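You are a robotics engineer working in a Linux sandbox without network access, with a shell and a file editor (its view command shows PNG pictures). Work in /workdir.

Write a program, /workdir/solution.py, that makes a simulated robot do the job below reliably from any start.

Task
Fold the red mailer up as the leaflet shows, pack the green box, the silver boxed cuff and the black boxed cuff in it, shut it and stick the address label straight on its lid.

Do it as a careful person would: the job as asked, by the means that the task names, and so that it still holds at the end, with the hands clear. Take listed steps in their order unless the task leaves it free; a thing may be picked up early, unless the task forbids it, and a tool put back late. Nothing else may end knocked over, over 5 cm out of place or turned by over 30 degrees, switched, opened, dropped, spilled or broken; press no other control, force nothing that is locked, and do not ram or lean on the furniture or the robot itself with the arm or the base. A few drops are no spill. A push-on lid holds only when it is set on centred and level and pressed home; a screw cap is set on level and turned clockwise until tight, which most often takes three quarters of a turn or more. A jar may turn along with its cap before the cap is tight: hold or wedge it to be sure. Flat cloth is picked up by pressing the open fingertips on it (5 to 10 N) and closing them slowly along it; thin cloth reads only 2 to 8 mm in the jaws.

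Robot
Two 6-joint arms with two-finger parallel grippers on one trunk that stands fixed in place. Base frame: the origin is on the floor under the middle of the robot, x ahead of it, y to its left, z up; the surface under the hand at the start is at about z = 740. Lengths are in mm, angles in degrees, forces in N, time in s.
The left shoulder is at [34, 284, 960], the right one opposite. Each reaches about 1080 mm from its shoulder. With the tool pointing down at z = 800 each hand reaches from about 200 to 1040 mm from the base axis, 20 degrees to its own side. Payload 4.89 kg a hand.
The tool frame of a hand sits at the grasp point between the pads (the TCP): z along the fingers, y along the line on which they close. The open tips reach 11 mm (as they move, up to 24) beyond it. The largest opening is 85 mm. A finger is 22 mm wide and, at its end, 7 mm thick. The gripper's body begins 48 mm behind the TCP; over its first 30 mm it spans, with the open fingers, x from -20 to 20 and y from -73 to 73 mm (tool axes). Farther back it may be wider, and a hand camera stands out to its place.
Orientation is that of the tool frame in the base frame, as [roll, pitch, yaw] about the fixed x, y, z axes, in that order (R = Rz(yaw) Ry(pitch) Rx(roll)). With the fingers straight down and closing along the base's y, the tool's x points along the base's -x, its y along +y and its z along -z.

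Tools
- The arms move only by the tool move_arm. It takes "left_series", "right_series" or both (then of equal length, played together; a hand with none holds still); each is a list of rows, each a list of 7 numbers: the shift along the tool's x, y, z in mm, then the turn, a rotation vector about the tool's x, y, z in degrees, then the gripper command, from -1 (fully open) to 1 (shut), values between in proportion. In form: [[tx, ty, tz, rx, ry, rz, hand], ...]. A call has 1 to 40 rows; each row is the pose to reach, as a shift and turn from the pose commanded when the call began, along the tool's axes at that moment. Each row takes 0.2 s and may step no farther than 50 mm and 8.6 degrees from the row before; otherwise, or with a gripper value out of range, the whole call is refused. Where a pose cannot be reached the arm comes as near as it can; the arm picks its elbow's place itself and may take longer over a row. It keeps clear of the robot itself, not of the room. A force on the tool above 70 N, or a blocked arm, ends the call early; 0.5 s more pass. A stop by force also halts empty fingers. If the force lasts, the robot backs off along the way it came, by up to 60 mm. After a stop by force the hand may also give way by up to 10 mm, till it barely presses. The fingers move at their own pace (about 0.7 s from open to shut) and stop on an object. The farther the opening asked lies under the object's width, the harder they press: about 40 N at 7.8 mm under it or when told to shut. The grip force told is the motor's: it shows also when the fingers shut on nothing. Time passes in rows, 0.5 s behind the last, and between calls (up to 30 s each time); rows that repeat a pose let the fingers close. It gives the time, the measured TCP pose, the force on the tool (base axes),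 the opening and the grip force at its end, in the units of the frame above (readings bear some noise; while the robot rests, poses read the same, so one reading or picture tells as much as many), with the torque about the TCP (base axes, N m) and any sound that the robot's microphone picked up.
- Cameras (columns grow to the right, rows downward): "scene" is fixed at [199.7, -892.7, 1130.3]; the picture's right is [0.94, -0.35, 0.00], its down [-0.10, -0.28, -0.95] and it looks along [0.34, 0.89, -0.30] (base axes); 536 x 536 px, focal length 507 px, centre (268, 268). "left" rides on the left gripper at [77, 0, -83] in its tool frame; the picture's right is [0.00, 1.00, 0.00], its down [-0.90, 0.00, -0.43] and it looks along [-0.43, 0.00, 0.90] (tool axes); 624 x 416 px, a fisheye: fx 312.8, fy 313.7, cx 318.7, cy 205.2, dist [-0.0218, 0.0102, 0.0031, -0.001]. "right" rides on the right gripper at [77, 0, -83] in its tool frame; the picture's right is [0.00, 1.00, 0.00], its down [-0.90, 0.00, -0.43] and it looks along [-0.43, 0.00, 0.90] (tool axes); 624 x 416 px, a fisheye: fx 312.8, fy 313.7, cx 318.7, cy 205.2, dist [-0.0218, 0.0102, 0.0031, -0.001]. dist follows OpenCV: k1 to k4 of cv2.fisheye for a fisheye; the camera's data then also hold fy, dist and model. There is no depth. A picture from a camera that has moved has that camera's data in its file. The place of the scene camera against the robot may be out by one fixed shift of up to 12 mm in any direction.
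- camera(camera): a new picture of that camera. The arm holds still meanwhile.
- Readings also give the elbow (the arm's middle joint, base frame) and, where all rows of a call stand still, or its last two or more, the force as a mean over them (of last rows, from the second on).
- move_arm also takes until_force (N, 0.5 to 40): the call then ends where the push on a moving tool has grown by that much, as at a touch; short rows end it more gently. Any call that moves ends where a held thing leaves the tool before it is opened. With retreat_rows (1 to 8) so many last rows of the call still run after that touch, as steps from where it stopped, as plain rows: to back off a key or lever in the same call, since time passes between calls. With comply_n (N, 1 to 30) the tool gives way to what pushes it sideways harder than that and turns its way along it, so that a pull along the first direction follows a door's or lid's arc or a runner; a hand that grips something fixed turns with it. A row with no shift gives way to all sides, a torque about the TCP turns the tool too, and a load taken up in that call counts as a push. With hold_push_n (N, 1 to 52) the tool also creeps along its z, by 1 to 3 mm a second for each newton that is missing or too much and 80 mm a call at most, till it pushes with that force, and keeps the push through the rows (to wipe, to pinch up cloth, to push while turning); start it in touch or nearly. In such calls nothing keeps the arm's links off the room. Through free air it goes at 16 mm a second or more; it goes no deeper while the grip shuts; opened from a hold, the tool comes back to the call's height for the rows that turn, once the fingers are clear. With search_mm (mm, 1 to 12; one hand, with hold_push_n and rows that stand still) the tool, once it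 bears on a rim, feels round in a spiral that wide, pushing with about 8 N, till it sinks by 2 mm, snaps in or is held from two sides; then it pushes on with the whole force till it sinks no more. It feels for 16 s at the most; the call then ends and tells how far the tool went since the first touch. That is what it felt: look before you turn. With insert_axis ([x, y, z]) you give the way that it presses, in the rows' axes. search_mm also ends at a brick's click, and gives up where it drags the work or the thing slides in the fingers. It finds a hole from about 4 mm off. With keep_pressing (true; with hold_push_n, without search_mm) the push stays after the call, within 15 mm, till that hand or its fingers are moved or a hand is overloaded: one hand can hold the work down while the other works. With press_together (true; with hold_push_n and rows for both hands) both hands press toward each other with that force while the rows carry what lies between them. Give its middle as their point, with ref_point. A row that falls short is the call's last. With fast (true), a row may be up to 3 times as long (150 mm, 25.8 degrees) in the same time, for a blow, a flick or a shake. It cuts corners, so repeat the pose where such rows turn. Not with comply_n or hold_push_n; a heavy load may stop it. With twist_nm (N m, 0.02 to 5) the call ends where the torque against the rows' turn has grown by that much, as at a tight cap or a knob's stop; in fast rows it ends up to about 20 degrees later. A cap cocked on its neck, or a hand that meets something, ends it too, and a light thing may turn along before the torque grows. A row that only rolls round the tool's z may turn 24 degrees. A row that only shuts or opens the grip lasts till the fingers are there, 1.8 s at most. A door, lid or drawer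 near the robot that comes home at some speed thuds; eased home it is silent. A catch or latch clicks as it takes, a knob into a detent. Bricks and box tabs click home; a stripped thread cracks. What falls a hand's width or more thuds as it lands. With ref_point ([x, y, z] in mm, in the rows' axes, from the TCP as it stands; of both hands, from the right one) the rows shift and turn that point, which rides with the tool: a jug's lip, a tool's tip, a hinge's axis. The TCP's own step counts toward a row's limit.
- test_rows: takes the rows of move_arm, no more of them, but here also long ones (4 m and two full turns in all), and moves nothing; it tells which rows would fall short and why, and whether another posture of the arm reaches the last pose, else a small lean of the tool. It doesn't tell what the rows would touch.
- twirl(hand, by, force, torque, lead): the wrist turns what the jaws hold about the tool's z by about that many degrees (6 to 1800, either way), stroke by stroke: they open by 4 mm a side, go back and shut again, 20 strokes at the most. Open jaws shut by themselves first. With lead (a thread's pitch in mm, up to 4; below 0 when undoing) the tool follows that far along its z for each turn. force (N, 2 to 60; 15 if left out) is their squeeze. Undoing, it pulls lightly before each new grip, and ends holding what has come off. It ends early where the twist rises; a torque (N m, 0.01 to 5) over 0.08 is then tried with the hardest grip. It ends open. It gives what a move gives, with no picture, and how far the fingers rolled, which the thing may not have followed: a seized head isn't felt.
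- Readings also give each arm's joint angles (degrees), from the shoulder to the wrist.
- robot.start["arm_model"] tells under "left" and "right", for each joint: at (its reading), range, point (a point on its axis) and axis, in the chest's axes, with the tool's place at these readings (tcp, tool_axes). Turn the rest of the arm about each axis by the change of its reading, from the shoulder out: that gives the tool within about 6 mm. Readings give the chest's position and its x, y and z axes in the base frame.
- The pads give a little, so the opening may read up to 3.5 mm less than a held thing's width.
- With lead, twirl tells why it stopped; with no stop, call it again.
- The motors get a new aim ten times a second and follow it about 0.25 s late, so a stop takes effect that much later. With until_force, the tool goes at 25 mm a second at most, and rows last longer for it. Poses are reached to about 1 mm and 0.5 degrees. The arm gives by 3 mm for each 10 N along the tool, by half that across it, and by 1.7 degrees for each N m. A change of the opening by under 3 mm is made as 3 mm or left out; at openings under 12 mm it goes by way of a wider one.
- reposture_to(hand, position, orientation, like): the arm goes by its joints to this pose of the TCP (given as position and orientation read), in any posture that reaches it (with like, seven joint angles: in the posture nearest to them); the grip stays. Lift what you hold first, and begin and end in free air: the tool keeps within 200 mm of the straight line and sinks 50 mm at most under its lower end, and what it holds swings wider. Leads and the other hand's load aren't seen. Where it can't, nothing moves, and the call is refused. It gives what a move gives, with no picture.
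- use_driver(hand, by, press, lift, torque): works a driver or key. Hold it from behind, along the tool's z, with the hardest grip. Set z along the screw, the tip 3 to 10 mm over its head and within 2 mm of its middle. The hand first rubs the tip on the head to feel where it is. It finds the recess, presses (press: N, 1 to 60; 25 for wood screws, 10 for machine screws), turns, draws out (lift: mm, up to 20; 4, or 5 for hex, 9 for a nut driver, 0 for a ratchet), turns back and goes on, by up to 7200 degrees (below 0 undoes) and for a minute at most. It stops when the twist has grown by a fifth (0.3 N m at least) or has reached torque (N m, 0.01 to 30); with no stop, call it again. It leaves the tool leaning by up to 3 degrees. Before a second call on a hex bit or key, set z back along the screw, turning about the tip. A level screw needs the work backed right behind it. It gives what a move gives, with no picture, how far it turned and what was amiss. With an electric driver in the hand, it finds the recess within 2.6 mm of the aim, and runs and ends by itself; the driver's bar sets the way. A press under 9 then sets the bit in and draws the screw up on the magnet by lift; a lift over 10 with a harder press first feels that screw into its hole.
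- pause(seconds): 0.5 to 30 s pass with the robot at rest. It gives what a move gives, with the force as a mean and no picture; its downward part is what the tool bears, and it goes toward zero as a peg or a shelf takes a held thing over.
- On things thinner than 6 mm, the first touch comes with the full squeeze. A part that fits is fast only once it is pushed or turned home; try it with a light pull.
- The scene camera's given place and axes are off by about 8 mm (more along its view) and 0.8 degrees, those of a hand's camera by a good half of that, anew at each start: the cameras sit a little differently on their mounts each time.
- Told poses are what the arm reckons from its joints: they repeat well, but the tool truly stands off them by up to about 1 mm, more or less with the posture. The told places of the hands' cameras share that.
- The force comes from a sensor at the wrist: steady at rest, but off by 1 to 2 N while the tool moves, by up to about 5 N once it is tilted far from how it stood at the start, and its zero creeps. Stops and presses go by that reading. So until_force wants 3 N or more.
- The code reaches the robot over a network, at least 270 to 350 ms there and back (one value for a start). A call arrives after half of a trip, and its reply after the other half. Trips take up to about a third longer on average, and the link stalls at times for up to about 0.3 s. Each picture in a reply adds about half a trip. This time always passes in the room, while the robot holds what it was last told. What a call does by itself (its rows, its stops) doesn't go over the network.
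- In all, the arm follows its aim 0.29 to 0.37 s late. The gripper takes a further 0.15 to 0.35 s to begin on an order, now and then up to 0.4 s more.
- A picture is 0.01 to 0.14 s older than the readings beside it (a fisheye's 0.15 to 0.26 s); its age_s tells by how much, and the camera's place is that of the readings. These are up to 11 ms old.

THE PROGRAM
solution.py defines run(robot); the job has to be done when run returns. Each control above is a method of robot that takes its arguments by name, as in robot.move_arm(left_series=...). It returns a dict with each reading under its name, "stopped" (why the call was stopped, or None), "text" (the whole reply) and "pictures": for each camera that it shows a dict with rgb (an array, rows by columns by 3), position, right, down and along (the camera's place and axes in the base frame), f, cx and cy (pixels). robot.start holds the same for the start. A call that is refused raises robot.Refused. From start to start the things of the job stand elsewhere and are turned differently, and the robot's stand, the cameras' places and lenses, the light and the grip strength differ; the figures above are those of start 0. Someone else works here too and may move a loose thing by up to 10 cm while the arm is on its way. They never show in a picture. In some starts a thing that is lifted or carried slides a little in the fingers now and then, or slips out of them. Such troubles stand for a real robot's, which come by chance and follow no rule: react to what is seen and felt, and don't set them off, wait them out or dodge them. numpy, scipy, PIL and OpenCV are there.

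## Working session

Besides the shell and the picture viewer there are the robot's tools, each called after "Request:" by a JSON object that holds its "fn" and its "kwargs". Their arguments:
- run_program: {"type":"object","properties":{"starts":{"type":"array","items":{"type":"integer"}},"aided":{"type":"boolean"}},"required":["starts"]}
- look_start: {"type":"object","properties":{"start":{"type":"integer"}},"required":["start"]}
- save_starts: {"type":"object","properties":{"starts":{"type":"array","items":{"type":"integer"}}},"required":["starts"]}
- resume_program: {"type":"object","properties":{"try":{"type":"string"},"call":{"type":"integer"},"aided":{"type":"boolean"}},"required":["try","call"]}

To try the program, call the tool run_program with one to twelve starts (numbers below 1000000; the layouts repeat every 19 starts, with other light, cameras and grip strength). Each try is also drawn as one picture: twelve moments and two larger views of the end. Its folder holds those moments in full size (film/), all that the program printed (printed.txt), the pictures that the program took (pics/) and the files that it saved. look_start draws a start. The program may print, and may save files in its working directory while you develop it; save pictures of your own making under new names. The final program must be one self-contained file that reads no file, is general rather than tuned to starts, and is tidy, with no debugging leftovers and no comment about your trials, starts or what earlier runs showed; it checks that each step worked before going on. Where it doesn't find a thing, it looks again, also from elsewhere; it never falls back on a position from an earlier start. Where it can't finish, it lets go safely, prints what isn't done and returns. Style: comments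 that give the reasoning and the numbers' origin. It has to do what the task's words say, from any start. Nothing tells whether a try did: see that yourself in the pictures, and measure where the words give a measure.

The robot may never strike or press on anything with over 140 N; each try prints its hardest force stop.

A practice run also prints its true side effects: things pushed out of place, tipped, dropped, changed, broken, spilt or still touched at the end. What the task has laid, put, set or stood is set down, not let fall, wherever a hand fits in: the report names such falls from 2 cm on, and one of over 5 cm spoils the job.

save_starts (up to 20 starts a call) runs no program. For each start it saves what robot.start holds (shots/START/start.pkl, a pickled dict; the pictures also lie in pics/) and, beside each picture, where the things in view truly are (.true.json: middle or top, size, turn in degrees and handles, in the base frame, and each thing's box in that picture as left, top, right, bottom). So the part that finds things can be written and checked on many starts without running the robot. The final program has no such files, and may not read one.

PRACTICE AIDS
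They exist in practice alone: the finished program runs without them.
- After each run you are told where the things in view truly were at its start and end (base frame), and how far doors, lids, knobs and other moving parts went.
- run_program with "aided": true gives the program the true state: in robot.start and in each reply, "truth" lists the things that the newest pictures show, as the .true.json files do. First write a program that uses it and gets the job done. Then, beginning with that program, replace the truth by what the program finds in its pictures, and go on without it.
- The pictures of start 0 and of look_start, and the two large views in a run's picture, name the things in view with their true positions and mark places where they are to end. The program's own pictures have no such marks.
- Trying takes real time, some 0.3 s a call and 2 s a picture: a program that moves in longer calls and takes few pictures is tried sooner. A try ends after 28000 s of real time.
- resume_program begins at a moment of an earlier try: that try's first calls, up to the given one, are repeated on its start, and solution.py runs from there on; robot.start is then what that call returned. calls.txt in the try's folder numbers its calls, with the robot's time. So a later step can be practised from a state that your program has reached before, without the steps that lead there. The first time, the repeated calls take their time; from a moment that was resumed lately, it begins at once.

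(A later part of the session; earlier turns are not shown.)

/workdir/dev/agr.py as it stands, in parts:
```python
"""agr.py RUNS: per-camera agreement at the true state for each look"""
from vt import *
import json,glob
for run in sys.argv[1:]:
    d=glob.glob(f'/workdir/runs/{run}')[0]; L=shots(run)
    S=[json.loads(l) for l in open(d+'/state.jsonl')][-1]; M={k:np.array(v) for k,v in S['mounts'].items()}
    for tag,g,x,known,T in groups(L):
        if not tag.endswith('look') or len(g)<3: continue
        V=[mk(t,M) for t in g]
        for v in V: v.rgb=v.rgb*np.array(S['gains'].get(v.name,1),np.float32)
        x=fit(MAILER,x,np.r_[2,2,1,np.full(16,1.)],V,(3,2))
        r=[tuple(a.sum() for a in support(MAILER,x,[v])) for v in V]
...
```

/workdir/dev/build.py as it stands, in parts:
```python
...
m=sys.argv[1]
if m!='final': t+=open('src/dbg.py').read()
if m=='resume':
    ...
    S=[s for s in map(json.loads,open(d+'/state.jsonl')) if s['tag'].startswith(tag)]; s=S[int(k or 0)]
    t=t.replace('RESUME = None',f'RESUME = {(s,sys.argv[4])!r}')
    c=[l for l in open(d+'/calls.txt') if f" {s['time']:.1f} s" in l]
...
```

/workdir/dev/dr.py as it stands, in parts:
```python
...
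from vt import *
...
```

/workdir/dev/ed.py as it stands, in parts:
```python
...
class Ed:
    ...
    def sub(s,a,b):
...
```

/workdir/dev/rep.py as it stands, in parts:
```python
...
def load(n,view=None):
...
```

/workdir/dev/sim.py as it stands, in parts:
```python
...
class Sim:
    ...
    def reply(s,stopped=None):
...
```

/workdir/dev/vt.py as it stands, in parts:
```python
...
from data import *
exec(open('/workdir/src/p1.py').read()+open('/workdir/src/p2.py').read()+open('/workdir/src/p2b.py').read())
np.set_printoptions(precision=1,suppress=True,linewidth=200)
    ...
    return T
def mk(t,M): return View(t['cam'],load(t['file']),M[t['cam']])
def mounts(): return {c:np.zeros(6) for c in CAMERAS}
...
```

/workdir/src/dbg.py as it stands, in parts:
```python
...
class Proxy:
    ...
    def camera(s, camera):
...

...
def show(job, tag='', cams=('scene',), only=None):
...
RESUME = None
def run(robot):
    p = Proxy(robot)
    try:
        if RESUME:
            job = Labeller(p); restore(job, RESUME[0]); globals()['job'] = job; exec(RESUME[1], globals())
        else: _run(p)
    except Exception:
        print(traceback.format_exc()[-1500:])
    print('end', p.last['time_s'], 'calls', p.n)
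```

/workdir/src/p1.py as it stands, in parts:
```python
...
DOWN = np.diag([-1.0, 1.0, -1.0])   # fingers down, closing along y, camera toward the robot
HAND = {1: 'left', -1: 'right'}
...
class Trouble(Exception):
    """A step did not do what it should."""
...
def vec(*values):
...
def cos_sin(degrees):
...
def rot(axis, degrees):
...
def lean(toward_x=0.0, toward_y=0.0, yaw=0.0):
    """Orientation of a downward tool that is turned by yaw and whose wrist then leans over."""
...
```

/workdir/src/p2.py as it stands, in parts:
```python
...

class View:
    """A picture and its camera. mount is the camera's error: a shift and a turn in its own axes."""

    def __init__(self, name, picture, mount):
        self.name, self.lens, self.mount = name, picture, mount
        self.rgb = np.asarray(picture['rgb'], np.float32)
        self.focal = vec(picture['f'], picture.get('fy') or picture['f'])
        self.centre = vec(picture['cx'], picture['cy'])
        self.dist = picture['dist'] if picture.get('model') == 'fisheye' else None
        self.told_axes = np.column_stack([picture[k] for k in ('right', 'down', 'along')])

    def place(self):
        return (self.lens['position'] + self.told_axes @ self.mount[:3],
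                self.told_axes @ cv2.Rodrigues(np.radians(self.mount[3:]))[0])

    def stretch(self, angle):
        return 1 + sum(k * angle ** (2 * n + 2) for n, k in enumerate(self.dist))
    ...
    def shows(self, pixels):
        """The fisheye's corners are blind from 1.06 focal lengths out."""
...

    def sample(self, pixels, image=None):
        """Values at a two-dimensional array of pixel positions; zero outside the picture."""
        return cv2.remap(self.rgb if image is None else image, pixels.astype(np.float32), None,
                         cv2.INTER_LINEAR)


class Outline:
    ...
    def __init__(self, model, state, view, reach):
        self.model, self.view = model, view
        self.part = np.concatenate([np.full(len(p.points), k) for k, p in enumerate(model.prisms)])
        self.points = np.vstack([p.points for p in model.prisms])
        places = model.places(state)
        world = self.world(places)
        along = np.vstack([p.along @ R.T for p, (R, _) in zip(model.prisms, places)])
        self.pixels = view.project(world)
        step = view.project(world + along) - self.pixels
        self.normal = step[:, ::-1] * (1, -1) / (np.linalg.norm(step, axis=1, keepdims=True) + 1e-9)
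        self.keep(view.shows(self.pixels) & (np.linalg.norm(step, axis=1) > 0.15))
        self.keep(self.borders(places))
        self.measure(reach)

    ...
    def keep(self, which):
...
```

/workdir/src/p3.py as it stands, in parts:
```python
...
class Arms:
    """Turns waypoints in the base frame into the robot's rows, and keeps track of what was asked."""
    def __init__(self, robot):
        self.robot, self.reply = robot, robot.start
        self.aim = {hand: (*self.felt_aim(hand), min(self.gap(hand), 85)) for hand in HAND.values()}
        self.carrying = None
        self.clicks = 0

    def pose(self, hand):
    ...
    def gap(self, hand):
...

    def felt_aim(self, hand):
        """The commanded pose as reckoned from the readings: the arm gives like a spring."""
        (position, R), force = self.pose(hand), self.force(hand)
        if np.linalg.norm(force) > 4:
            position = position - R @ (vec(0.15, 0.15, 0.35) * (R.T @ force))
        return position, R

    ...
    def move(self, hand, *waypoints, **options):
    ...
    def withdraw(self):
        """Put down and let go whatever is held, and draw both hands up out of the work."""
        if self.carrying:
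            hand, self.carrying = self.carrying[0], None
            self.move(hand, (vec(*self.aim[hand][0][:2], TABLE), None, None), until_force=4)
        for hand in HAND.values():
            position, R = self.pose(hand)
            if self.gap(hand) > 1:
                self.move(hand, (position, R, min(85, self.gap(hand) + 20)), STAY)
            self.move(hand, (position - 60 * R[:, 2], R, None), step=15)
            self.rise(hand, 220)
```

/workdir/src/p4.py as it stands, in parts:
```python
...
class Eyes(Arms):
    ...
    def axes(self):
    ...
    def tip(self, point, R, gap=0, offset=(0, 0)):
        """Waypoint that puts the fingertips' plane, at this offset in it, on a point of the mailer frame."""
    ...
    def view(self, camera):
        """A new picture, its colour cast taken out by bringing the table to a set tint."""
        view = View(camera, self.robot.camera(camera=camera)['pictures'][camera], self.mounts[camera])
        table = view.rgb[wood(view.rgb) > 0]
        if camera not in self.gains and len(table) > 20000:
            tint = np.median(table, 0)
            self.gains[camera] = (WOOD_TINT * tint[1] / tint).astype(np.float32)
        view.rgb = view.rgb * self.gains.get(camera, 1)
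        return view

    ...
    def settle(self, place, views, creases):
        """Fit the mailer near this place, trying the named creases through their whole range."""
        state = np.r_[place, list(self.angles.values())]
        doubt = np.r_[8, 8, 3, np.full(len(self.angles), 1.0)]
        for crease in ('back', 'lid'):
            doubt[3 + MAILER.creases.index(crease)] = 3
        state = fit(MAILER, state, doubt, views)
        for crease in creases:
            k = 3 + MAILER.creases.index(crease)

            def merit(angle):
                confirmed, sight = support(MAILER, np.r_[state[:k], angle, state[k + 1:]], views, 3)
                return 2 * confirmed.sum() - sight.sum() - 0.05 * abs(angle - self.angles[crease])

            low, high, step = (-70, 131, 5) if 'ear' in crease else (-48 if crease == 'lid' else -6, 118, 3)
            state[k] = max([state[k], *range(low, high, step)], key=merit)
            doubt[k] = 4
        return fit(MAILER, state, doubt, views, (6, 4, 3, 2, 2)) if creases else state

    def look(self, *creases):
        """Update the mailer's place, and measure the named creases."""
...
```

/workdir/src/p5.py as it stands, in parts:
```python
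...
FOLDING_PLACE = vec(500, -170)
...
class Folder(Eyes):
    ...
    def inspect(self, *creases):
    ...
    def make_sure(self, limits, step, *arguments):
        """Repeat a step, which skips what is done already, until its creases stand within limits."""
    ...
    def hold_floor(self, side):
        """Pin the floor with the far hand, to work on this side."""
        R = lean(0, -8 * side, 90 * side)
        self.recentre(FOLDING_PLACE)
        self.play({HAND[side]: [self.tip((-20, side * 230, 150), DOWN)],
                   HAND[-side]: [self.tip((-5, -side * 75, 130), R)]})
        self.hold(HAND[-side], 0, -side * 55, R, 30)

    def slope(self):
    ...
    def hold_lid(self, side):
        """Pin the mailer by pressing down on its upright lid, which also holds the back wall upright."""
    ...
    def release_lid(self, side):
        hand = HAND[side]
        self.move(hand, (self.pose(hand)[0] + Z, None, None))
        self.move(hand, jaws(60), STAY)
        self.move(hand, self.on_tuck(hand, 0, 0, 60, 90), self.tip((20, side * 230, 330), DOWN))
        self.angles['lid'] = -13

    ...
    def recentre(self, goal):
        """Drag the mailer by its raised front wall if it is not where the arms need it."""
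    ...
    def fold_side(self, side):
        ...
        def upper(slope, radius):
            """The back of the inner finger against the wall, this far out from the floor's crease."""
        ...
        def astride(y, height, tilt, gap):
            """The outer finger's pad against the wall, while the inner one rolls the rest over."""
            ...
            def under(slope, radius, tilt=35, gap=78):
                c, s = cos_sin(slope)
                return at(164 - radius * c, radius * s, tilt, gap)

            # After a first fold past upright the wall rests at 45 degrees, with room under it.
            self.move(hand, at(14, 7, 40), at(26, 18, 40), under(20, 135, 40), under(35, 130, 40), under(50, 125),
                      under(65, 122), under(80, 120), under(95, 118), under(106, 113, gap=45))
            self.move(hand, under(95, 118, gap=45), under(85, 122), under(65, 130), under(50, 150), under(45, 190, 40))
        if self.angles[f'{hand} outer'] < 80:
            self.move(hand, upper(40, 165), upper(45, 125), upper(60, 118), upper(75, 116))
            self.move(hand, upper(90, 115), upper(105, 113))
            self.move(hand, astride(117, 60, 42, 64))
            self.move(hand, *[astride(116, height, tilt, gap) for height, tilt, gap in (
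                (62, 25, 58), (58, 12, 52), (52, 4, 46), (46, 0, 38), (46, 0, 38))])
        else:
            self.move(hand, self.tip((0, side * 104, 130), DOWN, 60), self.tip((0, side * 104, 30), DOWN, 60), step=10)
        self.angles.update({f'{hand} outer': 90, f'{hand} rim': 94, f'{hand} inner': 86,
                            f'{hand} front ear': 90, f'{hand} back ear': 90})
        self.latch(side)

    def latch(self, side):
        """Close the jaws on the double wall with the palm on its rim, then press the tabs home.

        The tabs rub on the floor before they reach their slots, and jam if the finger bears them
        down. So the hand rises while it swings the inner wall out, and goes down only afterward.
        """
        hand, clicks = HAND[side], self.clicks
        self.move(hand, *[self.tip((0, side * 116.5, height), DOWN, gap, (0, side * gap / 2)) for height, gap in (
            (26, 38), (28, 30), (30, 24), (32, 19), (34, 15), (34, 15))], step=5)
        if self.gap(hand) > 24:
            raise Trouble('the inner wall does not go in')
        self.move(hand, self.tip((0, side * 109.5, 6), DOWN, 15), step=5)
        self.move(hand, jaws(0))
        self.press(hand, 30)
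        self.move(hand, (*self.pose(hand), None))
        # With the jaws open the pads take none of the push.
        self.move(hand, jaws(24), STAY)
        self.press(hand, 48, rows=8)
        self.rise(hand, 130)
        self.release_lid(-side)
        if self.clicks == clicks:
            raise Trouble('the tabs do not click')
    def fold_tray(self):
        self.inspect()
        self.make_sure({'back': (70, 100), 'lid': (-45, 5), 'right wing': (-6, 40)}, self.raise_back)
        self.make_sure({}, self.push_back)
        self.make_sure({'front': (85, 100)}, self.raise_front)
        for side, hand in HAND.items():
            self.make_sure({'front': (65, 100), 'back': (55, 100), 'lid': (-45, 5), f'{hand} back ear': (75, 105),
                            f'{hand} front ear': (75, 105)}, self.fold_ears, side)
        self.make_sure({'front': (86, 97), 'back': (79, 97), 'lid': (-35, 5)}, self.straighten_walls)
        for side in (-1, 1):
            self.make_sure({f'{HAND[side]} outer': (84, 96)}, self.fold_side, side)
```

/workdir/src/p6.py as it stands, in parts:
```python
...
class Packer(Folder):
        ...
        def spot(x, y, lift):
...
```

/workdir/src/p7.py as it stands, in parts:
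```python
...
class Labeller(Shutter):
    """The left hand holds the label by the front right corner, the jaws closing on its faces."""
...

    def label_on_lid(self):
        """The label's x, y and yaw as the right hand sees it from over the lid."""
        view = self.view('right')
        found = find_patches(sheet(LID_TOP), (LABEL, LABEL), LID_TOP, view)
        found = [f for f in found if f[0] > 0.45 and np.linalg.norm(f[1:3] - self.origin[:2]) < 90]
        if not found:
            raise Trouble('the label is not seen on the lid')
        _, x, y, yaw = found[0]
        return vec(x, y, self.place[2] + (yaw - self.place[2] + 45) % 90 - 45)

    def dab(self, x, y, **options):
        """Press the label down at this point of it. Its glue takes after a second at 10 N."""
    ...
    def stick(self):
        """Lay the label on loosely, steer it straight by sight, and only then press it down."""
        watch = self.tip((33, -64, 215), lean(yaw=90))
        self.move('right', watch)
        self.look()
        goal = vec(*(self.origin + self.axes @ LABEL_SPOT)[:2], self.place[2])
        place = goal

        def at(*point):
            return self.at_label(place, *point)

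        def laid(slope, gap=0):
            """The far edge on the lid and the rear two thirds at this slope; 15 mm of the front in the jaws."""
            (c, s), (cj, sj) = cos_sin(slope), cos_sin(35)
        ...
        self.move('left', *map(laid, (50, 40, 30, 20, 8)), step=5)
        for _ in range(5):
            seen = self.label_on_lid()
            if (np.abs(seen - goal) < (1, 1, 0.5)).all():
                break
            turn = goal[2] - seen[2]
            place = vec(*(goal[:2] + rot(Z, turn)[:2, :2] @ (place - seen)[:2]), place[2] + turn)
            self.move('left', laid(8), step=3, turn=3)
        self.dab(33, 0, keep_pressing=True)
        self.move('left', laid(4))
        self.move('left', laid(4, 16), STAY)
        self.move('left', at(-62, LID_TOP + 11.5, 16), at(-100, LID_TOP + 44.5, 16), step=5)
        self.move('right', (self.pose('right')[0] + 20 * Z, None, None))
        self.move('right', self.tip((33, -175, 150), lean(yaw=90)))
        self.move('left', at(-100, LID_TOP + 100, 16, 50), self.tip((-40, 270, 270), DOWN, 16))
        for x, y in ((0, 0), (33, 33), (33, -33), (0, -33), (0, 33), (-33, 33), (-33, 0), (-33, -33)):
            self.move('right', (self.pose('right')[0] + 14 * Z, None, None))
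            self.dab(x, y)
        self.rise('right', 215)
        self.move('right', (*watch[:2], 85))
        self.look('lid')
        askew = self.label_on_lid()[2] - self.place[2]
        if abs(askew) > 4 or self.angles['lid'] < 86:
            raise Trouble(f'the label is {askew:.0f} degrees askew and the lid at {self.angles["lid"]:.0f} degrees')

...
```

```bash
cd /workdir && grep -h "left the tool\|left the" runs/07[27]*/log.txt | cut -c1-170 | awk '{print $2,$3}' | sort | uniq -c; grep -h "stopped in" runs/07[27]*/log.txt | grep -v "force on the tool changed" | cut -c1-200; awk '/== stick/{f=1} f' runs/077_start1/log.txt | cut -c1-170 | head -30
```

```text
      3 _run_module_as_main/_run_code/fold_tray/fold_side l
      2 _run_module_as_main/_run_code/fold_tray/fold_side r
      6 _run_module_as_main/_run_code/fold_tray/fold_side/latch l
      1 _run_module_as_main/_run_code/fold_tray/fold_side/latch/press l
      2 _run_module_as_main/_run_code/shut/shut_lid l
      2 fold_tray/fold_side l
      2 fold_tray/fold_side r
      6 fold_tray/fold_side/latch l
      7 fold_tray/fold_side/latch r
      2 shut/shut_lid l
  t=506.0 _run_module_as_main/_run_code/fold_tray/fold_side r n=11 p=[ 503.9 -272.9  795.6] F=[ 1.2 -0.5 -0.8] gap=24.9  stopped in row 11 (right hand): the held thing left the tool  
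  t=580.3 _run_module_as_main/_run_code/fold_tray/fold_side l n=11 p=[502.7 -68.3 796.6] F=[ 0.6 -2.2  0.4] gap=24.4  stopped in row 11 (left hand): the held thing left the tool;  
  t=586.9 _run_module_as_main/_run_code/fold_tray/fold_side/latch l n=10 p=[504.6 -61.4 790. ] F=[-0.8 -0.2  1.2] gap=34.8 {'hold_push_n': 8} stopped in row 7 (right hand): the force on the tool passe
!! latch(1,): stopped in row 7 (right hand): the force on the tool passed its limit at 70 N (the readings are from after the stop); the commanded pose is now the measured one
!! fold_side(1,): stopped in row 7 (right hand): the force on the tool passed its limit at 70 N (the readings are from after the stop); the commanded pose is now the measured one
  t=625.9 _run_module_as_main/_run_code/fold_tray/fold_side l n=11 p=[502.  -58.6 796.4] F=[ 0.4 -2.5  0.8] gap=24.0  stopped in row 11 (left hand): the held thing left the tool;  
  t=638.2 _run_module_as_main/_run_code/fold_tray/fold_side/latch l n=5 p=[505.9 -42.5 775.7] F=[-0.8 -0.2  0.9] gap=33.7 {'hold_push_n': 8} stopped in row 5 (left hand): the held thing left the tool;
  t=648.4 _run_module_as_main/_run_code/fold_tray/fold_side/latch l n=3 p=[505.2 -43.4 773.5] F=[-0.6 -0.5  2. ] gap=33.7  stopped in row 3 (left hand): the held thing left the tool;   
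  t=987.1 _run_module_as_main/_run_code/shut/shut_lid l n=11 p=[489.4 -75.5 879.9] F=[-1.4 -0.7  2.8] gap=54.8  stopped in row 8 (left hand): the held thing left the tool;   
  t=552.8 _run_module_as_main/_run_code/fold_tray/fold_side l n=11 p=[500.9 -68.1 796.4] F=[ 1.4 -2.4 -0.8] gap=24.4  stopped in row 11 (left hand): the held thing left the tool;  
  t=567.2 _run_module_as_main/_run_code/fold_tray/fold_side/latch/press l n=8 p=[503.7 -49.1 774.7] F=[-0.5  0.5  5. ] gap=34.3 {'hold_push_n': 45} stopped in row 5 (left hand): the held thing left th
  t=575.4 _run_module_as_main/_run_code/fold_tray/fold_side/latch l n=3 p=[502.1 -50.9 773. ] F=[ 0.2 -2.3  0.5] gap=33.7  stopped in row 3 (left hand): the held thing left the tool;   
  t=263.3 _run_module_as_main/_run_code/fold_tray/raise_front l n=35 p=[ 443.5 -106.9  810.1] F=[-3.7  0.7  3.4] gap=0.0  stopped in row 35 (right hand): the force on the tool passed  
!! raise_front(): stopped in row 35 (right hand): the force on the tool passed its limit at 70 N (the readings are from after the stop); the commanded pose is now the measured one
  t=568.1 _run_module_as_main/_run_code/fold_tray/fold_side r n=11 p=[ 505.2 -275.   796.9] F=[ 2.2 -0.1 -1.5] gap=26.0  stopped in row 11 (right hand): the held thing left the tool  
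  t=649.1 _run_module_as_main/_run_code/fold_tray/fold_side/latch l n=5 p=[504.8 -57.7 775.1] F=[-0.3 -2.1  0.9] gap=34.3 {'hold_push_n': 8} stopped in row 4 (left hand): the held thing left the tool;
  t=654.6 _run_module_as_main/_run_code/fold_tray/fold_side/latch l n=5 p=[505.2 -55.8 775.4] F=[0.4 0.8 0.9] gap=34.1 {'hold_push_n': 8} stopped in row 4 (left hand): the held thing left the tool;   
  t=660.8 _run_module_as_main/_run_code/fold_tray/fold_side/latch l n=3 p=[504.7 -58.2 775.7] F=[-0.8 -1.3  1.4] gap=34.1  stopped in row 3 (left hand): the held thing left the tool;   
  t=1035.2 _run_module_as_main/_run_code/shut/shut_lid l n=11 p=[480.5 -74.5 865.6] F=[-0.5  0.4  2.5] gap=54.3  stopped in row 11 (left hand): the held thing left the tool;  
  t=500.9 fold_tray/fold_side/latch r n=10 p=[ 504.9 -281.5  797.8] F=[ 1.7  1.  -1.1] gap=13.2  stopped in row 10 (right hand): the held thing left the tool  
  t=488.7 fold_tray/fold_side/latch r n=10 p=[ 501.7 -281.2  795.6] F=[ 0.9 -0.1 -2.2] gap=14.0  stopped in row 10 (right hand): the held thing left the tool  
  t=565.4 fold_tray/fold_side/latch l n=10 p=[501.3 -65.4 795.4] F=[ 1.6 -3.6  1.2] gap=16.4  stopped in row 10 (left hand): the held thing left the tool;  
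  t=567.3 fold_tray/fold_side/latch l n=1 p=[501.4 -65.4 797.7] F=[ 1.4 -2.8  0.1] gap=16.0  stopped in row 1 (left hand): the held thing left the tool;   
  t=922.3 shut/shut_lid l n=11 p=[474.3 -75.2 863. ] F=[ 1.5 -0.8  5.4] gap=54.4  stopped in row 11 (left hand): the held thing left the tool;  
  t=554.0 fold_tray/fold_side/latch r n=10 p=[ 502.7 -279.7  797.9] F=[-0.6  1.9 -0.3] gap=14.7  stopped in row 10 (right hand): the held thing left the tool  
  t=676.3 fold_tray/fold_side l n=8 p=[504.5 -75.  810.2] F=[ 0.6 -0.5  2.2] gap=38.8  stopped in row 8 (left hand): the held thing left the tool;   
  t=680.9 fold_tray/fold_side/latch l n=10 p=[504.9 -62.1 798.1] F=[-0.2 -0.5 -0.2] gap=14.7  stopped in row 10 (left hand): the held thing left the tool;  
  t=510.0 fold_tray/fold_side/latch r n=10 p=[ 505.4 -281.6  798.3] F=[ 0.6  1.3 -0.3] gap=13.7  stopped in row 10 (right hand): the held thing left the tool  
  t=583.3 fold_tray/fold_side l n=8 p=[503.2 -77.2 809.3] F=[ 0.  -0.9  2.7] gap=38.2  stopped in row 8 (left hand): the held thing left the tool;   
  t=932.6 shut/shut_lid l n=11 p=[480.2 -75.  864.5] F=[ 0.  -1.2  2.7] gap=54.4  stopped in row 11 (left hand): the held thing left the tool;  
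  t=525.7 fold_tray/fold_side/latch r n=10 p=[ 504.  -279.   796.4] F=[ 1.8 -0.5 -1.5] gap=14.8  stopped in row 10 (right hand): the held thing left the tool  
  t=653.6 fold_tray/fold_side/latch l n=10 p=[503.2 -63.1 796.5] F=[ 2.1 -2.6  0.1] gap=15.6  stopped in row 10 (left hand): the held thing left the tool;  
  t=555.1 fold_tray/fold_side r n=8 p=[ 504.6 -270.9  808.9] F=[0.8 0.4 1.7] gap=38.0  stopped in row 8 (right hand): the held thing left the tool;  
  t=559.7 fold_tray/fold_side/latch r n=10 p=[ 502.8 -282.5  798.4] F=[ 1.4  1.  -1.8] gap=13.6  stopped in row 10 (right hand): the held thing left the tool  
  t=281.9 fold_tray/raise_front l n=3 p=[ 444.1 -107.9  810.9] F=[-1.4 -0.9  3.8] gap=0.0  stopped in row 3 (right hand): the force on the tool passed   
!! raise_front(): stopped in row 3 (right hand): the force on the tool passed its limit at 70 N (the readings are from after the stop); the commanded pose is now the measured one
  t=559.1 fold_tray/fold_side r n=8 p=[ 502.4 -266.9  809.6] F=[ 2.  -1.6 -0.1] gap=38.1  stopped in row 8 (right hand): the held thing left the tool;  
  t=563.3 fold_tray/fold_side/latch r n=10 p=[ 501.7 -279.4  797.8] F=[-0.9  0.5 -1.4] gap=14.1  stopped in row 10 (right hand): the held thing left the tool  
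  t=692.9 fold_tray/fold_side/latch l n=10 p=[504.3 -63.7 796.5] F=[ 1.4 -2.9 -0.2] gap=16.3  stopped in row 10 (left hand): the held thing left the tool;  
  t=694.8 fold_tray/fold_side/latch l n=1 p=[504.2 -63.7 797.6] F=[ 0.6 -3.  -0.2] gap=16.0  stopped in row 1 (left hand): the held thing left the tool;   
== stick  t=1009.1 call=566
  t=1012.4 label/stick r n=12 p=[ 540.7 -137.1  979.1] F=[ 0.   0.  -0.5] gap=0.0    
LOOK t=1012.4 place=[508.7 -72.1  -2. ] err=[ 0.7 -1.1  0. ] tilt=0 agree=0.57 seen:  | true: bw=91 fw=89 liw=90 llw=89 low=90 lwt=89 l=91 riw=96 rlw=89 row=90 rwt=83 tf=
  t=1019.7 label/stick l n=20 p=[ 447.3 -134.2  924.9] F=[-0.4 -1.  -1.3] gap=0.3    
  t=1025.1 label/stick l n=22 p=[ 459.7 -134.4  853.9] F=[-0.6 -1.3 -1.6] gap=0.3    
LABEL t=1025.1 label_on_lid [509.4 -92.4  -3.3] true [('address label', [510.0, -93.0, 836.0], -90.0)]
  t=1027.0 label/stick l n=2 p=[ 458.8 -139.3  854.1] F=[-0.3 -1.3 -1.7] gap=0.3    
LABEL t=1027.0 label_on_lid [507.6 -96.6  -1.5] true [('address label', [508.0, -97.0, 836.0], -89.0)]
  t=1029.7 label/stick/dab r n=6 p=[541.5 -97.6 854.1] F=[ 0.  -0.2 -0.4] gap=0.0    
  t=1031.8 label/stick/dab r n=10 p=[541.6 -97.3 845.4] F=[-0.1  0.1  0.3] gap=0.0 {'until_force': 3} stopped in row 7 (right hand): the force on the tool changed  
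  t=1034.4 label/stick/dab/press r n=8 p=[541.7 -97.3 845.1] F=[-3.1 -1.7 11.8] gap=0.0 {'hold_push_n': 10, 'keep_pressing': True}   
  t=1035.6 label/stick l n=1 p=[ 457.9 -139.1  849.5] F=[-0.9 -0.5 -1.4] gap=0.3    
  t=1036.9 label/stick l n=2 p=[ 462.1 -139.   856.7] F=[-0.4 -1.  -1.7] gap=15.9    
  t=1041.5 label/stick l n=18 p=[ 390.7 -138.5  888.3] F=[-0.6 -1.3 -2. ] gap=15.9    
  t=1042.6 label/stick r n=1 p=[540.9 -97.9 864. ] F=[-0.3  0.  -1. ] gap=0.0    
  t=1044.4 label/stick r n=4 p=[ 535.  -248.7  913.5] F=[-0.1  0.  -0.4] gap=0.0    
  t=1048.3 label/stick l n=15 p=[ 478.7  199.  1034.5] F=[-0.5 -0.4 -0.5] gap=15.9    
  t=1049.5 label/stick r n=1 p=[ 534.9 -248.9  927.2] F=[-0.1 -0.1 -0.4] gap=0.0    
  t=1051.6 label/stick/dab r n=6 p=[507.1 -96.4 853.8] F=[-0.2 -0.1 -0.3] gap=0.0    
  t=1054.0 label/stick/dab r n=10 p=[506.9 -96.9 844.1] F=[0.3 0.2 0.4] gap=0.0 {'until_force': 3} stopped in row 7 (right hand): the force on the tool changed  
  t=1056.5 label/stick/dab/press r n=8 p=[507.  -96.9 843.9] F=[-2.3 -1.2  9.8] gap=0.0 {'hold_push_n': 10}   
  t=1057.7 label/stick r n=1 p=[507.1 -96.8 856.2] F=[-0.1  0.1 -0.5] gap=0.0    
  t=1059.2 label/stick/dab r n=3 p=[541.6 -64.6 853.3] F=[ 0.1 -0.2  0. ] gap=0.0    
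  t=1061.4 label/stick/dab r n=10 p=[542.  -64.2 845.2] F=[0.  0.4 0.4] gap=0.0 {'until_force': 3} stopped in row 6 (right hand): the force on the tool changed  
  t=1063.9 label/stick/dab/press r n=8 p=[542.  -64.1 845. ] F=[-2.3 -1.   9.4] gap=0.0 {'hold_push_n': 10}   
  t=1065.1 label/stick r n=1 p=[542.  -64.2 857.9] F=[-0.4  0.1 -0.8] gap=0.0    
  t=1066.6 label/stick/dab r n=3 p=[ 539.3 -130.7  853.2] F=[ 0.  -0.1 -0.3] gap=0.0    
  t=1068.8 label/stick/dab r n=10 p=[ 539.5 -130.6  845.3] F=[-0.5  0.3  0.9] gap=0.0 {'until_force': 3} stopped in row 7 (right hand): the force on the tool changed  
  t=1071.4 label/stick/dab/press r n=8 p=[ 539.5 -130.6  845.2] F=[-2.3 -1.   9.8] gap=0.0 {'hold_push_n': 10}   
  t=1072.5 label/stick r n=1 p=[ 539.5 -130.4  857.9] F=[-0.3  0.  -0.6] gap=0.0    
```

```bash
cd /workdir && cp -r src src_bak_079 && cat > /tmp/e.py <<'EOF'
import sys; sys.path.insert(0,'dev')
from ed import Ed
e=Ed('src/p2b.py')
e.sub('''    """A picture and its camera. mount is the camera's error: a shift and a turn in its own axes."""

    def __init__(self, name, picture, mount):
        self.name, self.lens, self.mount = name, picture, mount
''','''    """A picture and its camera. mount is the camera's error: a shift and a turn in its own axes.

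    arms are points along the robot's arms at that moment.
    """

    def __init__(self, name, picture, mount, arms):
        self.name, self.lens, self.mount, self.arms = name, picture, mount, arms
''') if False else None
for f in ('src/p2.py','src/p2b.py'):
    if 'class View' in open(f).read(): e=Ed(f)
e.sub('''    """A picture and its camera. mount is the camera's error: a shift and a turn in its own axes."""

    def __init__(self, name, picture, mount):
        self.name, self.lens, self.mount = name, picture, mount
''','''    """A picture and its camera. mount is the camera's error: a shift and a turn in its own axes.

    arms are points along the robot's arms as they stood then.
    """

    def __init__(self, name, picture, mount, arms):
        self.name, self.lens, self.mount, self.arms = name, picture, mount, arms
''')
e.sub('''    def sample(self, pixels, image=None):''','''    def clear(self, points):
        """Whether the line of sight to each point passes the arms, whose joints are 120 mm thick."""
        lines, arms = points - self.lens['position'], self.arms - self.lens['position']
        share = np.clip(lines @ arms.T / np.sum(lines ** 2, 1, keepdims=True), 0, 1)
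        return (np.linalg.norm(share[..., None] * lines[:, None] - arms, axis=2) > 60).all(1)

    def sample(self, pixels, image=None):''')
e.sub('''self.keep(view.shows(self.pixels) & (np.linalg.norm(step, axis=1) > 0.15))''','''self.keep(view.shows(self.pixels) & view.clear(world) & (np.linalg.norm(step, axis=1) > 0.15))''')
e=Ed('src/p3.py')
e.sub('''    def felt_aim(self, hand):''','''    def arm_points(self, hand):
        """Points along the arm from the elbow to the flange, reckoned from the joint readings."""
        model, joints = self.robot.start['arm_model'][hand], []
        R, offset = np.transpose(self.reply['chest axes']), vec(*self.reply['chest position'])
        for now, at, point, axis in zip(self.reply[f'{hand}_joint angles'], model['at'], model['point'], model['axis']):
            joints.append(R @ point + offset)
            turn = rot(axis, now - at) if any(axis) else np.eye(3)
            R, offset = R @ turn, offset + R @ (point - turn @ point)
        # The last two axes cross 100 mm behind the flange.
        chain = [*joints[3:6], joints[6] - 100 * self.pose(hand)[1][:, 2], joints[6]]
        return np.vstack([np.linspace(a, b, 2 + int(np.linalg.norm(b - a) / 50)) for a, b in zip(chain, chain[1:])])

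    def felt_aim(self, hand):''')
e.sub('''            if self.gap(hand) > 1:''','''            if self.gap(hand) > 0.15:''')
e=Ed('src/p4.py')
e.sub('''        view = View(camera, self.robot.camera(camera=camera)['pictures'][camera], self.mounts[camera])
''','''        arms = np.vstack([self.arm_points(hand) for hand in HAND.values()])
        view = View(camera, self.robot.camera(camera=camera)['pictures'][camera], self.mounts[camera], arms)
''')
e.sub('''            low, high, step = (-70, 131, 5) if 'ear' in crease else (-48 if crease == 'lid' else -6, 118, 3)
''','''            low, high, step = (-70, 131, 5) if 'ear' in crease else (-48, 91, 3) if crease == 'lid' else (-6, 118, 3)
''')
e=Ed('src/p5.py')
e.sub('''        if self.angles[f'{hand} outer'] < 80:
            self.move(hand, upper(40, 165), upper(45, 125), upper(60, 118), upper(75, 116))
            self.move(hand, upper(90, 115), upper(105, 113))
            self.move(hand, astride(117, 60, 42, 64))
            self.move(hand, *[astride(116, height, tilt, gap) for height, tilt, gap in (
                (62, 25, 58), (58, 12, 52), (52, 4, 46), (46, 0, 38), (46, 0, 38))])
        else:
            self.move(hand, self.tip((0, side * 104, 130), DOWN, 60), self.tip((0, side * 104, 30), DOWN, 60), step=10)
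        self.angles.update({f'{hand} outer': 90, f'{hand} rim': 94, f'{hand} inner': 86,
                            f'{hand} front ear': 90, f'{hand} back ear': 90})
        self.latch(side)
''','''        if self.angles[f'{hand} inner'] < 45:
            self.move(hand, upper(40, 165), upper(45, 125), upper(60, 118), upper(75, 116))
            self.move(hand, upper(90, 115), upper(105, 113))
        else:
            # A wall that was rolled but not latched has sprung out as a hook: pass the inner finger over it.
            arc = [astride(117 + 55 * c, 55 * s, 55, 85) for slope in np.linspace(rest - 12, 90, 5)
                   for c, s in [cos_sin(slope)]]
            self.move(hand, astride(225, 75, 55, 85), *arc, step=15)
        self.angles.update({f'{hand} outer': 50, f'{hand} rim': 35, f'{hand} inner': 65})
        self.move(hand, astride(117, 60, 42, 64))
        self.move(hand, *[astride(116, height, tilt, gap) for height, tilt, gap in (
            (62, 25, 58), (58, 12, 52), (52, 4, 46), (46, 0, 38), (46, 0, 38))])
        self.latch(side)
        self.angles.update({f'{hand} outer': 90, f'{hand} rim': 92, f'{hand} inner': 88,
                            f'{hand} front ear': 90, f'{hand} back ear': 90})
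''')
e.sub('''        self.recentre(FOLDING_PLACE)
        self.move(hand, self.tip((-20, side * 230, 150), DOWN))
        self.hold_lid(-side)
        if self.angles[f'{hand} outer'] < 20:
''','''        rest = self.angles[f'{hand} outer']
        if rest < 80:
            self.clicks = 0
        self.recentre(FOLDING_PLACE)
        self.move(hand, self.tip((-20, side * 230, 150), DOWN))
        self.hold_lid(-side)
        if rest < 20:
''')
e.sub('''        hand, clicks = HAND[side], self.clicks
''','''        hand = HAND[side]
''')
e.sub('''        if self.clicks == clicks:
            raise Trouble('the tabs do not click')
''','''        if not self.clicks:
            raise Trouble('the tabs do not click')

''')
e.sub('''        for side in (-1, 1):
            self.make_sure({f'{HAND[side]} outer': (84, 96)}, self.fold_side, side)''','''        for side in (-1, 1):
            self.make_sure({f'{HAND[side]} outer': (84, 96), 'back': (70, 100), 'lid': (-35, 10)}, self.fold_side, side)''')
e=Ed('src/p7.py')
e.sub('''        watch = self.tip((33, -64, 215), lean(yaw=90))
        self.move('right', watch)
        self.look()
        goal =''','''        self.carrying = 'left', 'label'
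        self.watch_lid()
        goal =''')
e.sub('''        self.dab(33, 0, keep_pressing=True)
''','''        self.carrying = None
        self.dab(33, 0, keep_pressing=True)
''')
e.sub('''        self.move('right', (*watch[:2], 85))
        self.look('lid')
''','''        self.watch_lid('lid', gap=85)
''')
e.sub('''    def label_on_lid(self):''','''    def watch_lid(self, *creases, gap=0):
        """Find the shut mailer, and leave the right hand's camera over the label's spot."""
        def above(height):
            return self.tip((33, -64, height), lean(yaw=90), gap)

        self.move('right', above(215))
        try:
            self.look(*creases)
        except Trouble:
            self.move('right', above(330))
            self.look(*creases)
        self.move('right', above(215))

    def label_on_lid(self):''')
e=Ed('dev/vt.py')
e.sub("def mk(t,M): return View(t['cam'],load(t['file']),M[t['cam']])","""exec(open('/workdir/src/p3.py').read())
import pickle,types
_S0=pickle.load(open('/workdir/shots/0/start.pkl','rb'))
def arms_of(t):
    A=Arms.__new__(Arms); A.robot=types.SimpleNamespace(start=_S0); A.reply={**_S0,**t}
    return np.vstack([A.arm_points(h) for h in ('left','right')])
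def mk(t,M): return View(t['cam'],load(t['file']),M[t['cam']],arms_of(t))""")
e=Ed('dev/build.py')
e.sub("""    t=t.replace('RESUME = None',f'RESUME = {(s,sys.argv[4])!r}')""","""    import pickle; am=json.loads(json.dumps(pickle.load(open('shots/0/start.pkl','rb'))['arm_model'],default=lambda o:o.tolist()))
    t=t.replace('RESUME = None',f'RESUME = {(s,sys.argv[4],am)!r}')""")
e=Ed('src/dbg.py')
e.sub("job = Labeller(p); restore","p.start = {'arm_model': RESUME[2], **p.start}; job = Labeller(p); restore")
EOF
python /tmp/e.py && cd dev && python dr.py 077_start4 577 && python agr.py 077_start4 | grep -v inspect; head -3 ../runs/077_start4/truth.jsonl | tail -1 | python -c "import json,sys;print(list(json.load(sys.stdin)))"
```

```text
label/stick/look {'x': np.float64(505.0), 'y': np.float64(-74.0), 'yaw': np.float64(1.0), 'f': np.float64(89.0), 'b': np.float64(91.0), 'l': np.float64(91.0), 't': np.float64(89.0), 'lfe': np.float64(90.0), 'lbe': np.float64(90.0), 'lw': np.float64(89.0), 'lo': np.float64(90.0), 'lr': np.float64(88.0), 'li': np.float64(92.0), 'rfe': np.float64(90.0), 'rbe': np.float64(90.0), 'rw': np.float64(89.0), 'ro': np.float64(90.0), 'rr': np.float64(91.0), 'ri': np.float64(88.0)}
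[506. -75.   1.  90.  91.  91.  89.  90.  90.  89.  90.  88.  92.  90.  90.  89.  89.  91.  88.]
077_start4 134 fold_tray/raise_back/hold/check_unmoved/look 105 all 0.76 hands 0.62 305/317 138/271 150/165
077_start4 155 fold_tray/raise_back/hold/check_unmoved/look 121 all 0.79 hands 0.70 299/310 247/335 134/181
077_start4 162 fold_tray/raise_back/hold/check_unmoved/look 127 all 0.74 hands 0.62 241/250 138/264 149/169
077_start4 257 fold_tray/raise_front/hold/check_unmoved/look 193 all 0.79 hands 0.71 142/152 130/178 76/81
077_start4 373 ray/fold_ears/hold_floor/hold/check_unmoved/look 245 all 0.84 hands 0.72 251/263 43/83 145/149
077_start4 471 ray/fold_side/hold_floor/hold/check_unmoved/look 290 all 0.82 hands 0.71 198/202 32/78 183/196
077_start4 982 label/stick/look 577 all 0.72 hands 0.72 0/0 0/0 115/130
['tag', 'cam', 'truth', 'time_s', 'left_position', 'left_orientation', 'left_force', 'left_ft_torque', 'left_finger_gap', 'left_finger_force', 'left_joint angles', 'left_elbow', 'right_position', 'right_orientation', 'right_force', 'right_ft_torque', 'right_finger_gap', 'right_finger_force', 'right_joint angles', 'right_elbow']
```

```bash
cd /workdir && cat > /tmp/c.py <<'EOF'
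job.angles.update({'right outer':50,'right rim':35,'right inner':65})
job.inspect('right outer','back','lid')
print({k:round(v) for k,v in job.angles.items()})
for side in (-1,):
    job.make_sure({f'{HAND[side]} outer': (84, 96), 'back': (70, 100), 'lid': (-35, 10)}, job.fold_side, side)
    show(job,'done')
EOF
python dev/build.py resume 077_start8 'fold_side#1' "$(cat /tmp/c.py)"
```

```text
runs/077_start8 fold_side -1 532.2 308
305 532.2 s move_arm

1742 lines
```

Request:
{"fn": "resume_program", "kwargs": {"try": "077_start8", "call": 308, "aided": true}}

```text
start 8: the program ran to its end; ended at 665 s after 72 calls; force stops 0; side effects: none; picture: runs/082_start8/film.png
truly, at the start (base frame, mm): red mailer middle [398.0, 69.0, 741.0], turned -110.0 degrees; green box middle [373.0, 382.0, 751.0], turned 106.0 degrees; red mailer inside top [401.0, 67.0, 743.0], turned -110.0 degrees; boxed cuff middle [654.0, -167.0, 774.0], turned -14.0 degrees; boxed cuff middle [561.0, -337.0, 774.0], turned 150.0 degrees; address label middle [583.0, 359.0, 815.0], turned -103.0 degrees; label feeder middle [616.0, 352.0, 777.0], turned -103.0 degrees; red mailer left inner wall middle [478.0, 293.0, 741.0], turned to 0.0 degrees (shut 90.0, open 0.0); red mailer right lid wing middle [551.0, -127.0, 741.0], turned to 0.0 degrees (shut 90.0, open 0.0); red mailer left wall top middle [464.0, 253.0, 741.0], turned to 0.0 degrees (shut 90.0, open 0.0); red mailer left back ear middle [544.0, 165.0, 741.0], turned to 0.0 degrees (shut 90.0, open 0.0); red mailer left outer wall middle [449.0, 213.0, 741.0], turned to -0.0 degrees (shut 90.0, open 0.0); red mailer tuck flap middle [690.0, -37.0, 741.0], turned to -0.0 degrees (shut 90.0,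 open 0.0); red mailer lid middle [596.0, -3.0, 741.0], turned to -0.0 degrees (shut 90.0, open 0.0); red mailer right back ear middle [448.0, -99.0, 741.0], turned to 0.0 degrees (shut 90.0, open 0.0); red mailer left lid wing middle [640.0, 121.0, 741.0], turned to 0.0 degrees (shut 90.0, open 0.0)
truly, at the end (base frame, mm): red mailer middle [399.0, 80.0, 741.0], turned 179.0 degrees; green box middle [373.0, 382.0, 751.0], turned 106.0 degrees; red mailer inside top [399.0, 76.0, 743.0], turned 179.0 degrees; boxed cuff middle [686.0, -630.0, 774.0], turned 0.0 degrees; boxed cuff middle [540.0, -631.0, 774.0], turned -180.0 degrees; address label middle [583.0, 359.0, 815.0], turned -103.0 degrees; red mailer tuck flap middle [398.0, -9.0, 985.0], turned to -7.1 degrees (shut 90.0, open 0.0); red mailer lid middle [399.0, 2.0, 885.0], turned to 2.5 degrees (shut 90.0, open 0.0); red mailer left lid wing middle [531.0, 0.0, 885.0], turned to 0.0 degrees (shut 90.0, open 0.0); red mailer right lid wing middle [267.0, 4.0, 885.0], turned to 1.6 degrees (shut 90.0, open 0.0); red mailer back wall middle [399.0, 9.0, 781.0], turned to 84.2 degrees (shut 90.0, open 0.0); red mailer left back ear middle [511.0, 38.0, 783.0], turned to 85.1 degrees (shut 90.0, open 0.0); red mailer left front ear middle [513.0, 118.0, 781.0], turned to 83.6 degrees (shut 90.0, open 0.0); red mailer right inner wall middle [271.0, 81.0, 821.0], turned to 72.7 degrees (shut 90.0, open 0.0); red mailer front wall middle [400.0, 149.0, 781.0], turned to 86.5 degrees (shut 90.0, open 0.0); red mailer right back ear middle [285.0, 40.0, 783.0], turned to 82.0 degrees (shut 90.0, open 0.0)
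truly, parts that move: red mailer left inner wall turns from 90 (shut) to 0 (open) degrees: 0 at the start, 0 to 0 on the way, 0 at the end; red mailer right lid wing turns from 90 (shut) to 0 (open) degrees: 0 at the start, -2.2 to 9.3 on the way, 1.6 at the end; red mailer left wall top turns from 90 (shut) to 0 (open) degrees: 0 at the start, 0 to 0.6 on the way, 0.6 at the end; red mailer left back ear turns from 90 (shut) to 0 (open) degrees: 0 at the start, 0 to 85.7 on the way, 85.1 at the end; red mailer left outer wall turns from 90 (shut) to 0 (open) degrees: -0 at the start, -0 to 0.1 on the way, 0 at the end; red mailer tuck flap turns from 90 (shut) to 0 (open) degrees: -0 at the start, -22.3 to 4 on the way, -7.1 at the end; red mailer lid turns from 90 (shut) to 0 (open) degrees: -0 at the start, -19.1 to 24.5 on the way, 2.5 at the end; red mailer right back ear turns from 90 (shut) to 0 (open) degrees: 0 at the start, 0 to 92.8 on the way, 82 at the end
{'front': 92, 'back': 80, 'lid': -18, 'tuck': 0, 'left front ear': 88, 'left back ear': 88, 'left wing': 0, 'left outer': 0, 'left rim': 0, 'left inner': 0, 'right front ear': 90, 'right back ear': 90, 'right wing': 4, 'right outer': 51, 'right rim': 35, 'right inner': 65}
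fold_side: the tabs do not click
fold_side: creases out of place: {'right outer': 51}
fold_side: the inner wall does not go in
Traceback (most recent call last):
  File "solution.py", line 848, in inspect
    self.look(*creases)
    ~~~~~~~~~^^^^^^^^^^
  File "solution.py", line 1685, in wrapped
    try: r = f(self, *a, **k)
             ~^^^^^^^^^^^^^^^
  File "solution.py", line 771, in look
    raise Trouble('the mailer does not look as it should')
<run_path>.Trouble: the mailer does not look as it should

During handling of the above exception, another exception occurred:

Traceback (most recent call last):
  File "solution.py", line 1738, in run
    p.start = {'arm_model': RESUME[2], **p.start}; job = Labeller(p); restore(job, RESUME[0]); globals()['job'] = job; exec(RESUME[1], globals())
                                                                                                                       ~~~~^^^^^^^^^^^^^^^^^^^^^^
  File "<string>", line 5, in <module>
  File "solution.py", line 864, in make_sure
    self.inspect(*limits)
    ~~~~~~~~~~~~^^^^^^^^^
  File "solution.py", line 851, in inspect
    self.look(*dict.fromkeys(('front', 'back', 'lid') + creases))
    ~~~~~~~~~^^^^^^^^^^^^^^^^^^^^^^^^^^^^^^^^^^^^^^^^^^^^^^^^^^^^
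  File "solution.py", line 1685, in wrapped
    try: r = f(self, *a, **k)
             ~^^^^^^^^^^^^^^^
  File "solution.py", line 771, in look
    raise Trouble('the mailer does not look as it should')
<run_path>.Trouble: the mailer does not look as it should

end 663.7 calls 72
```

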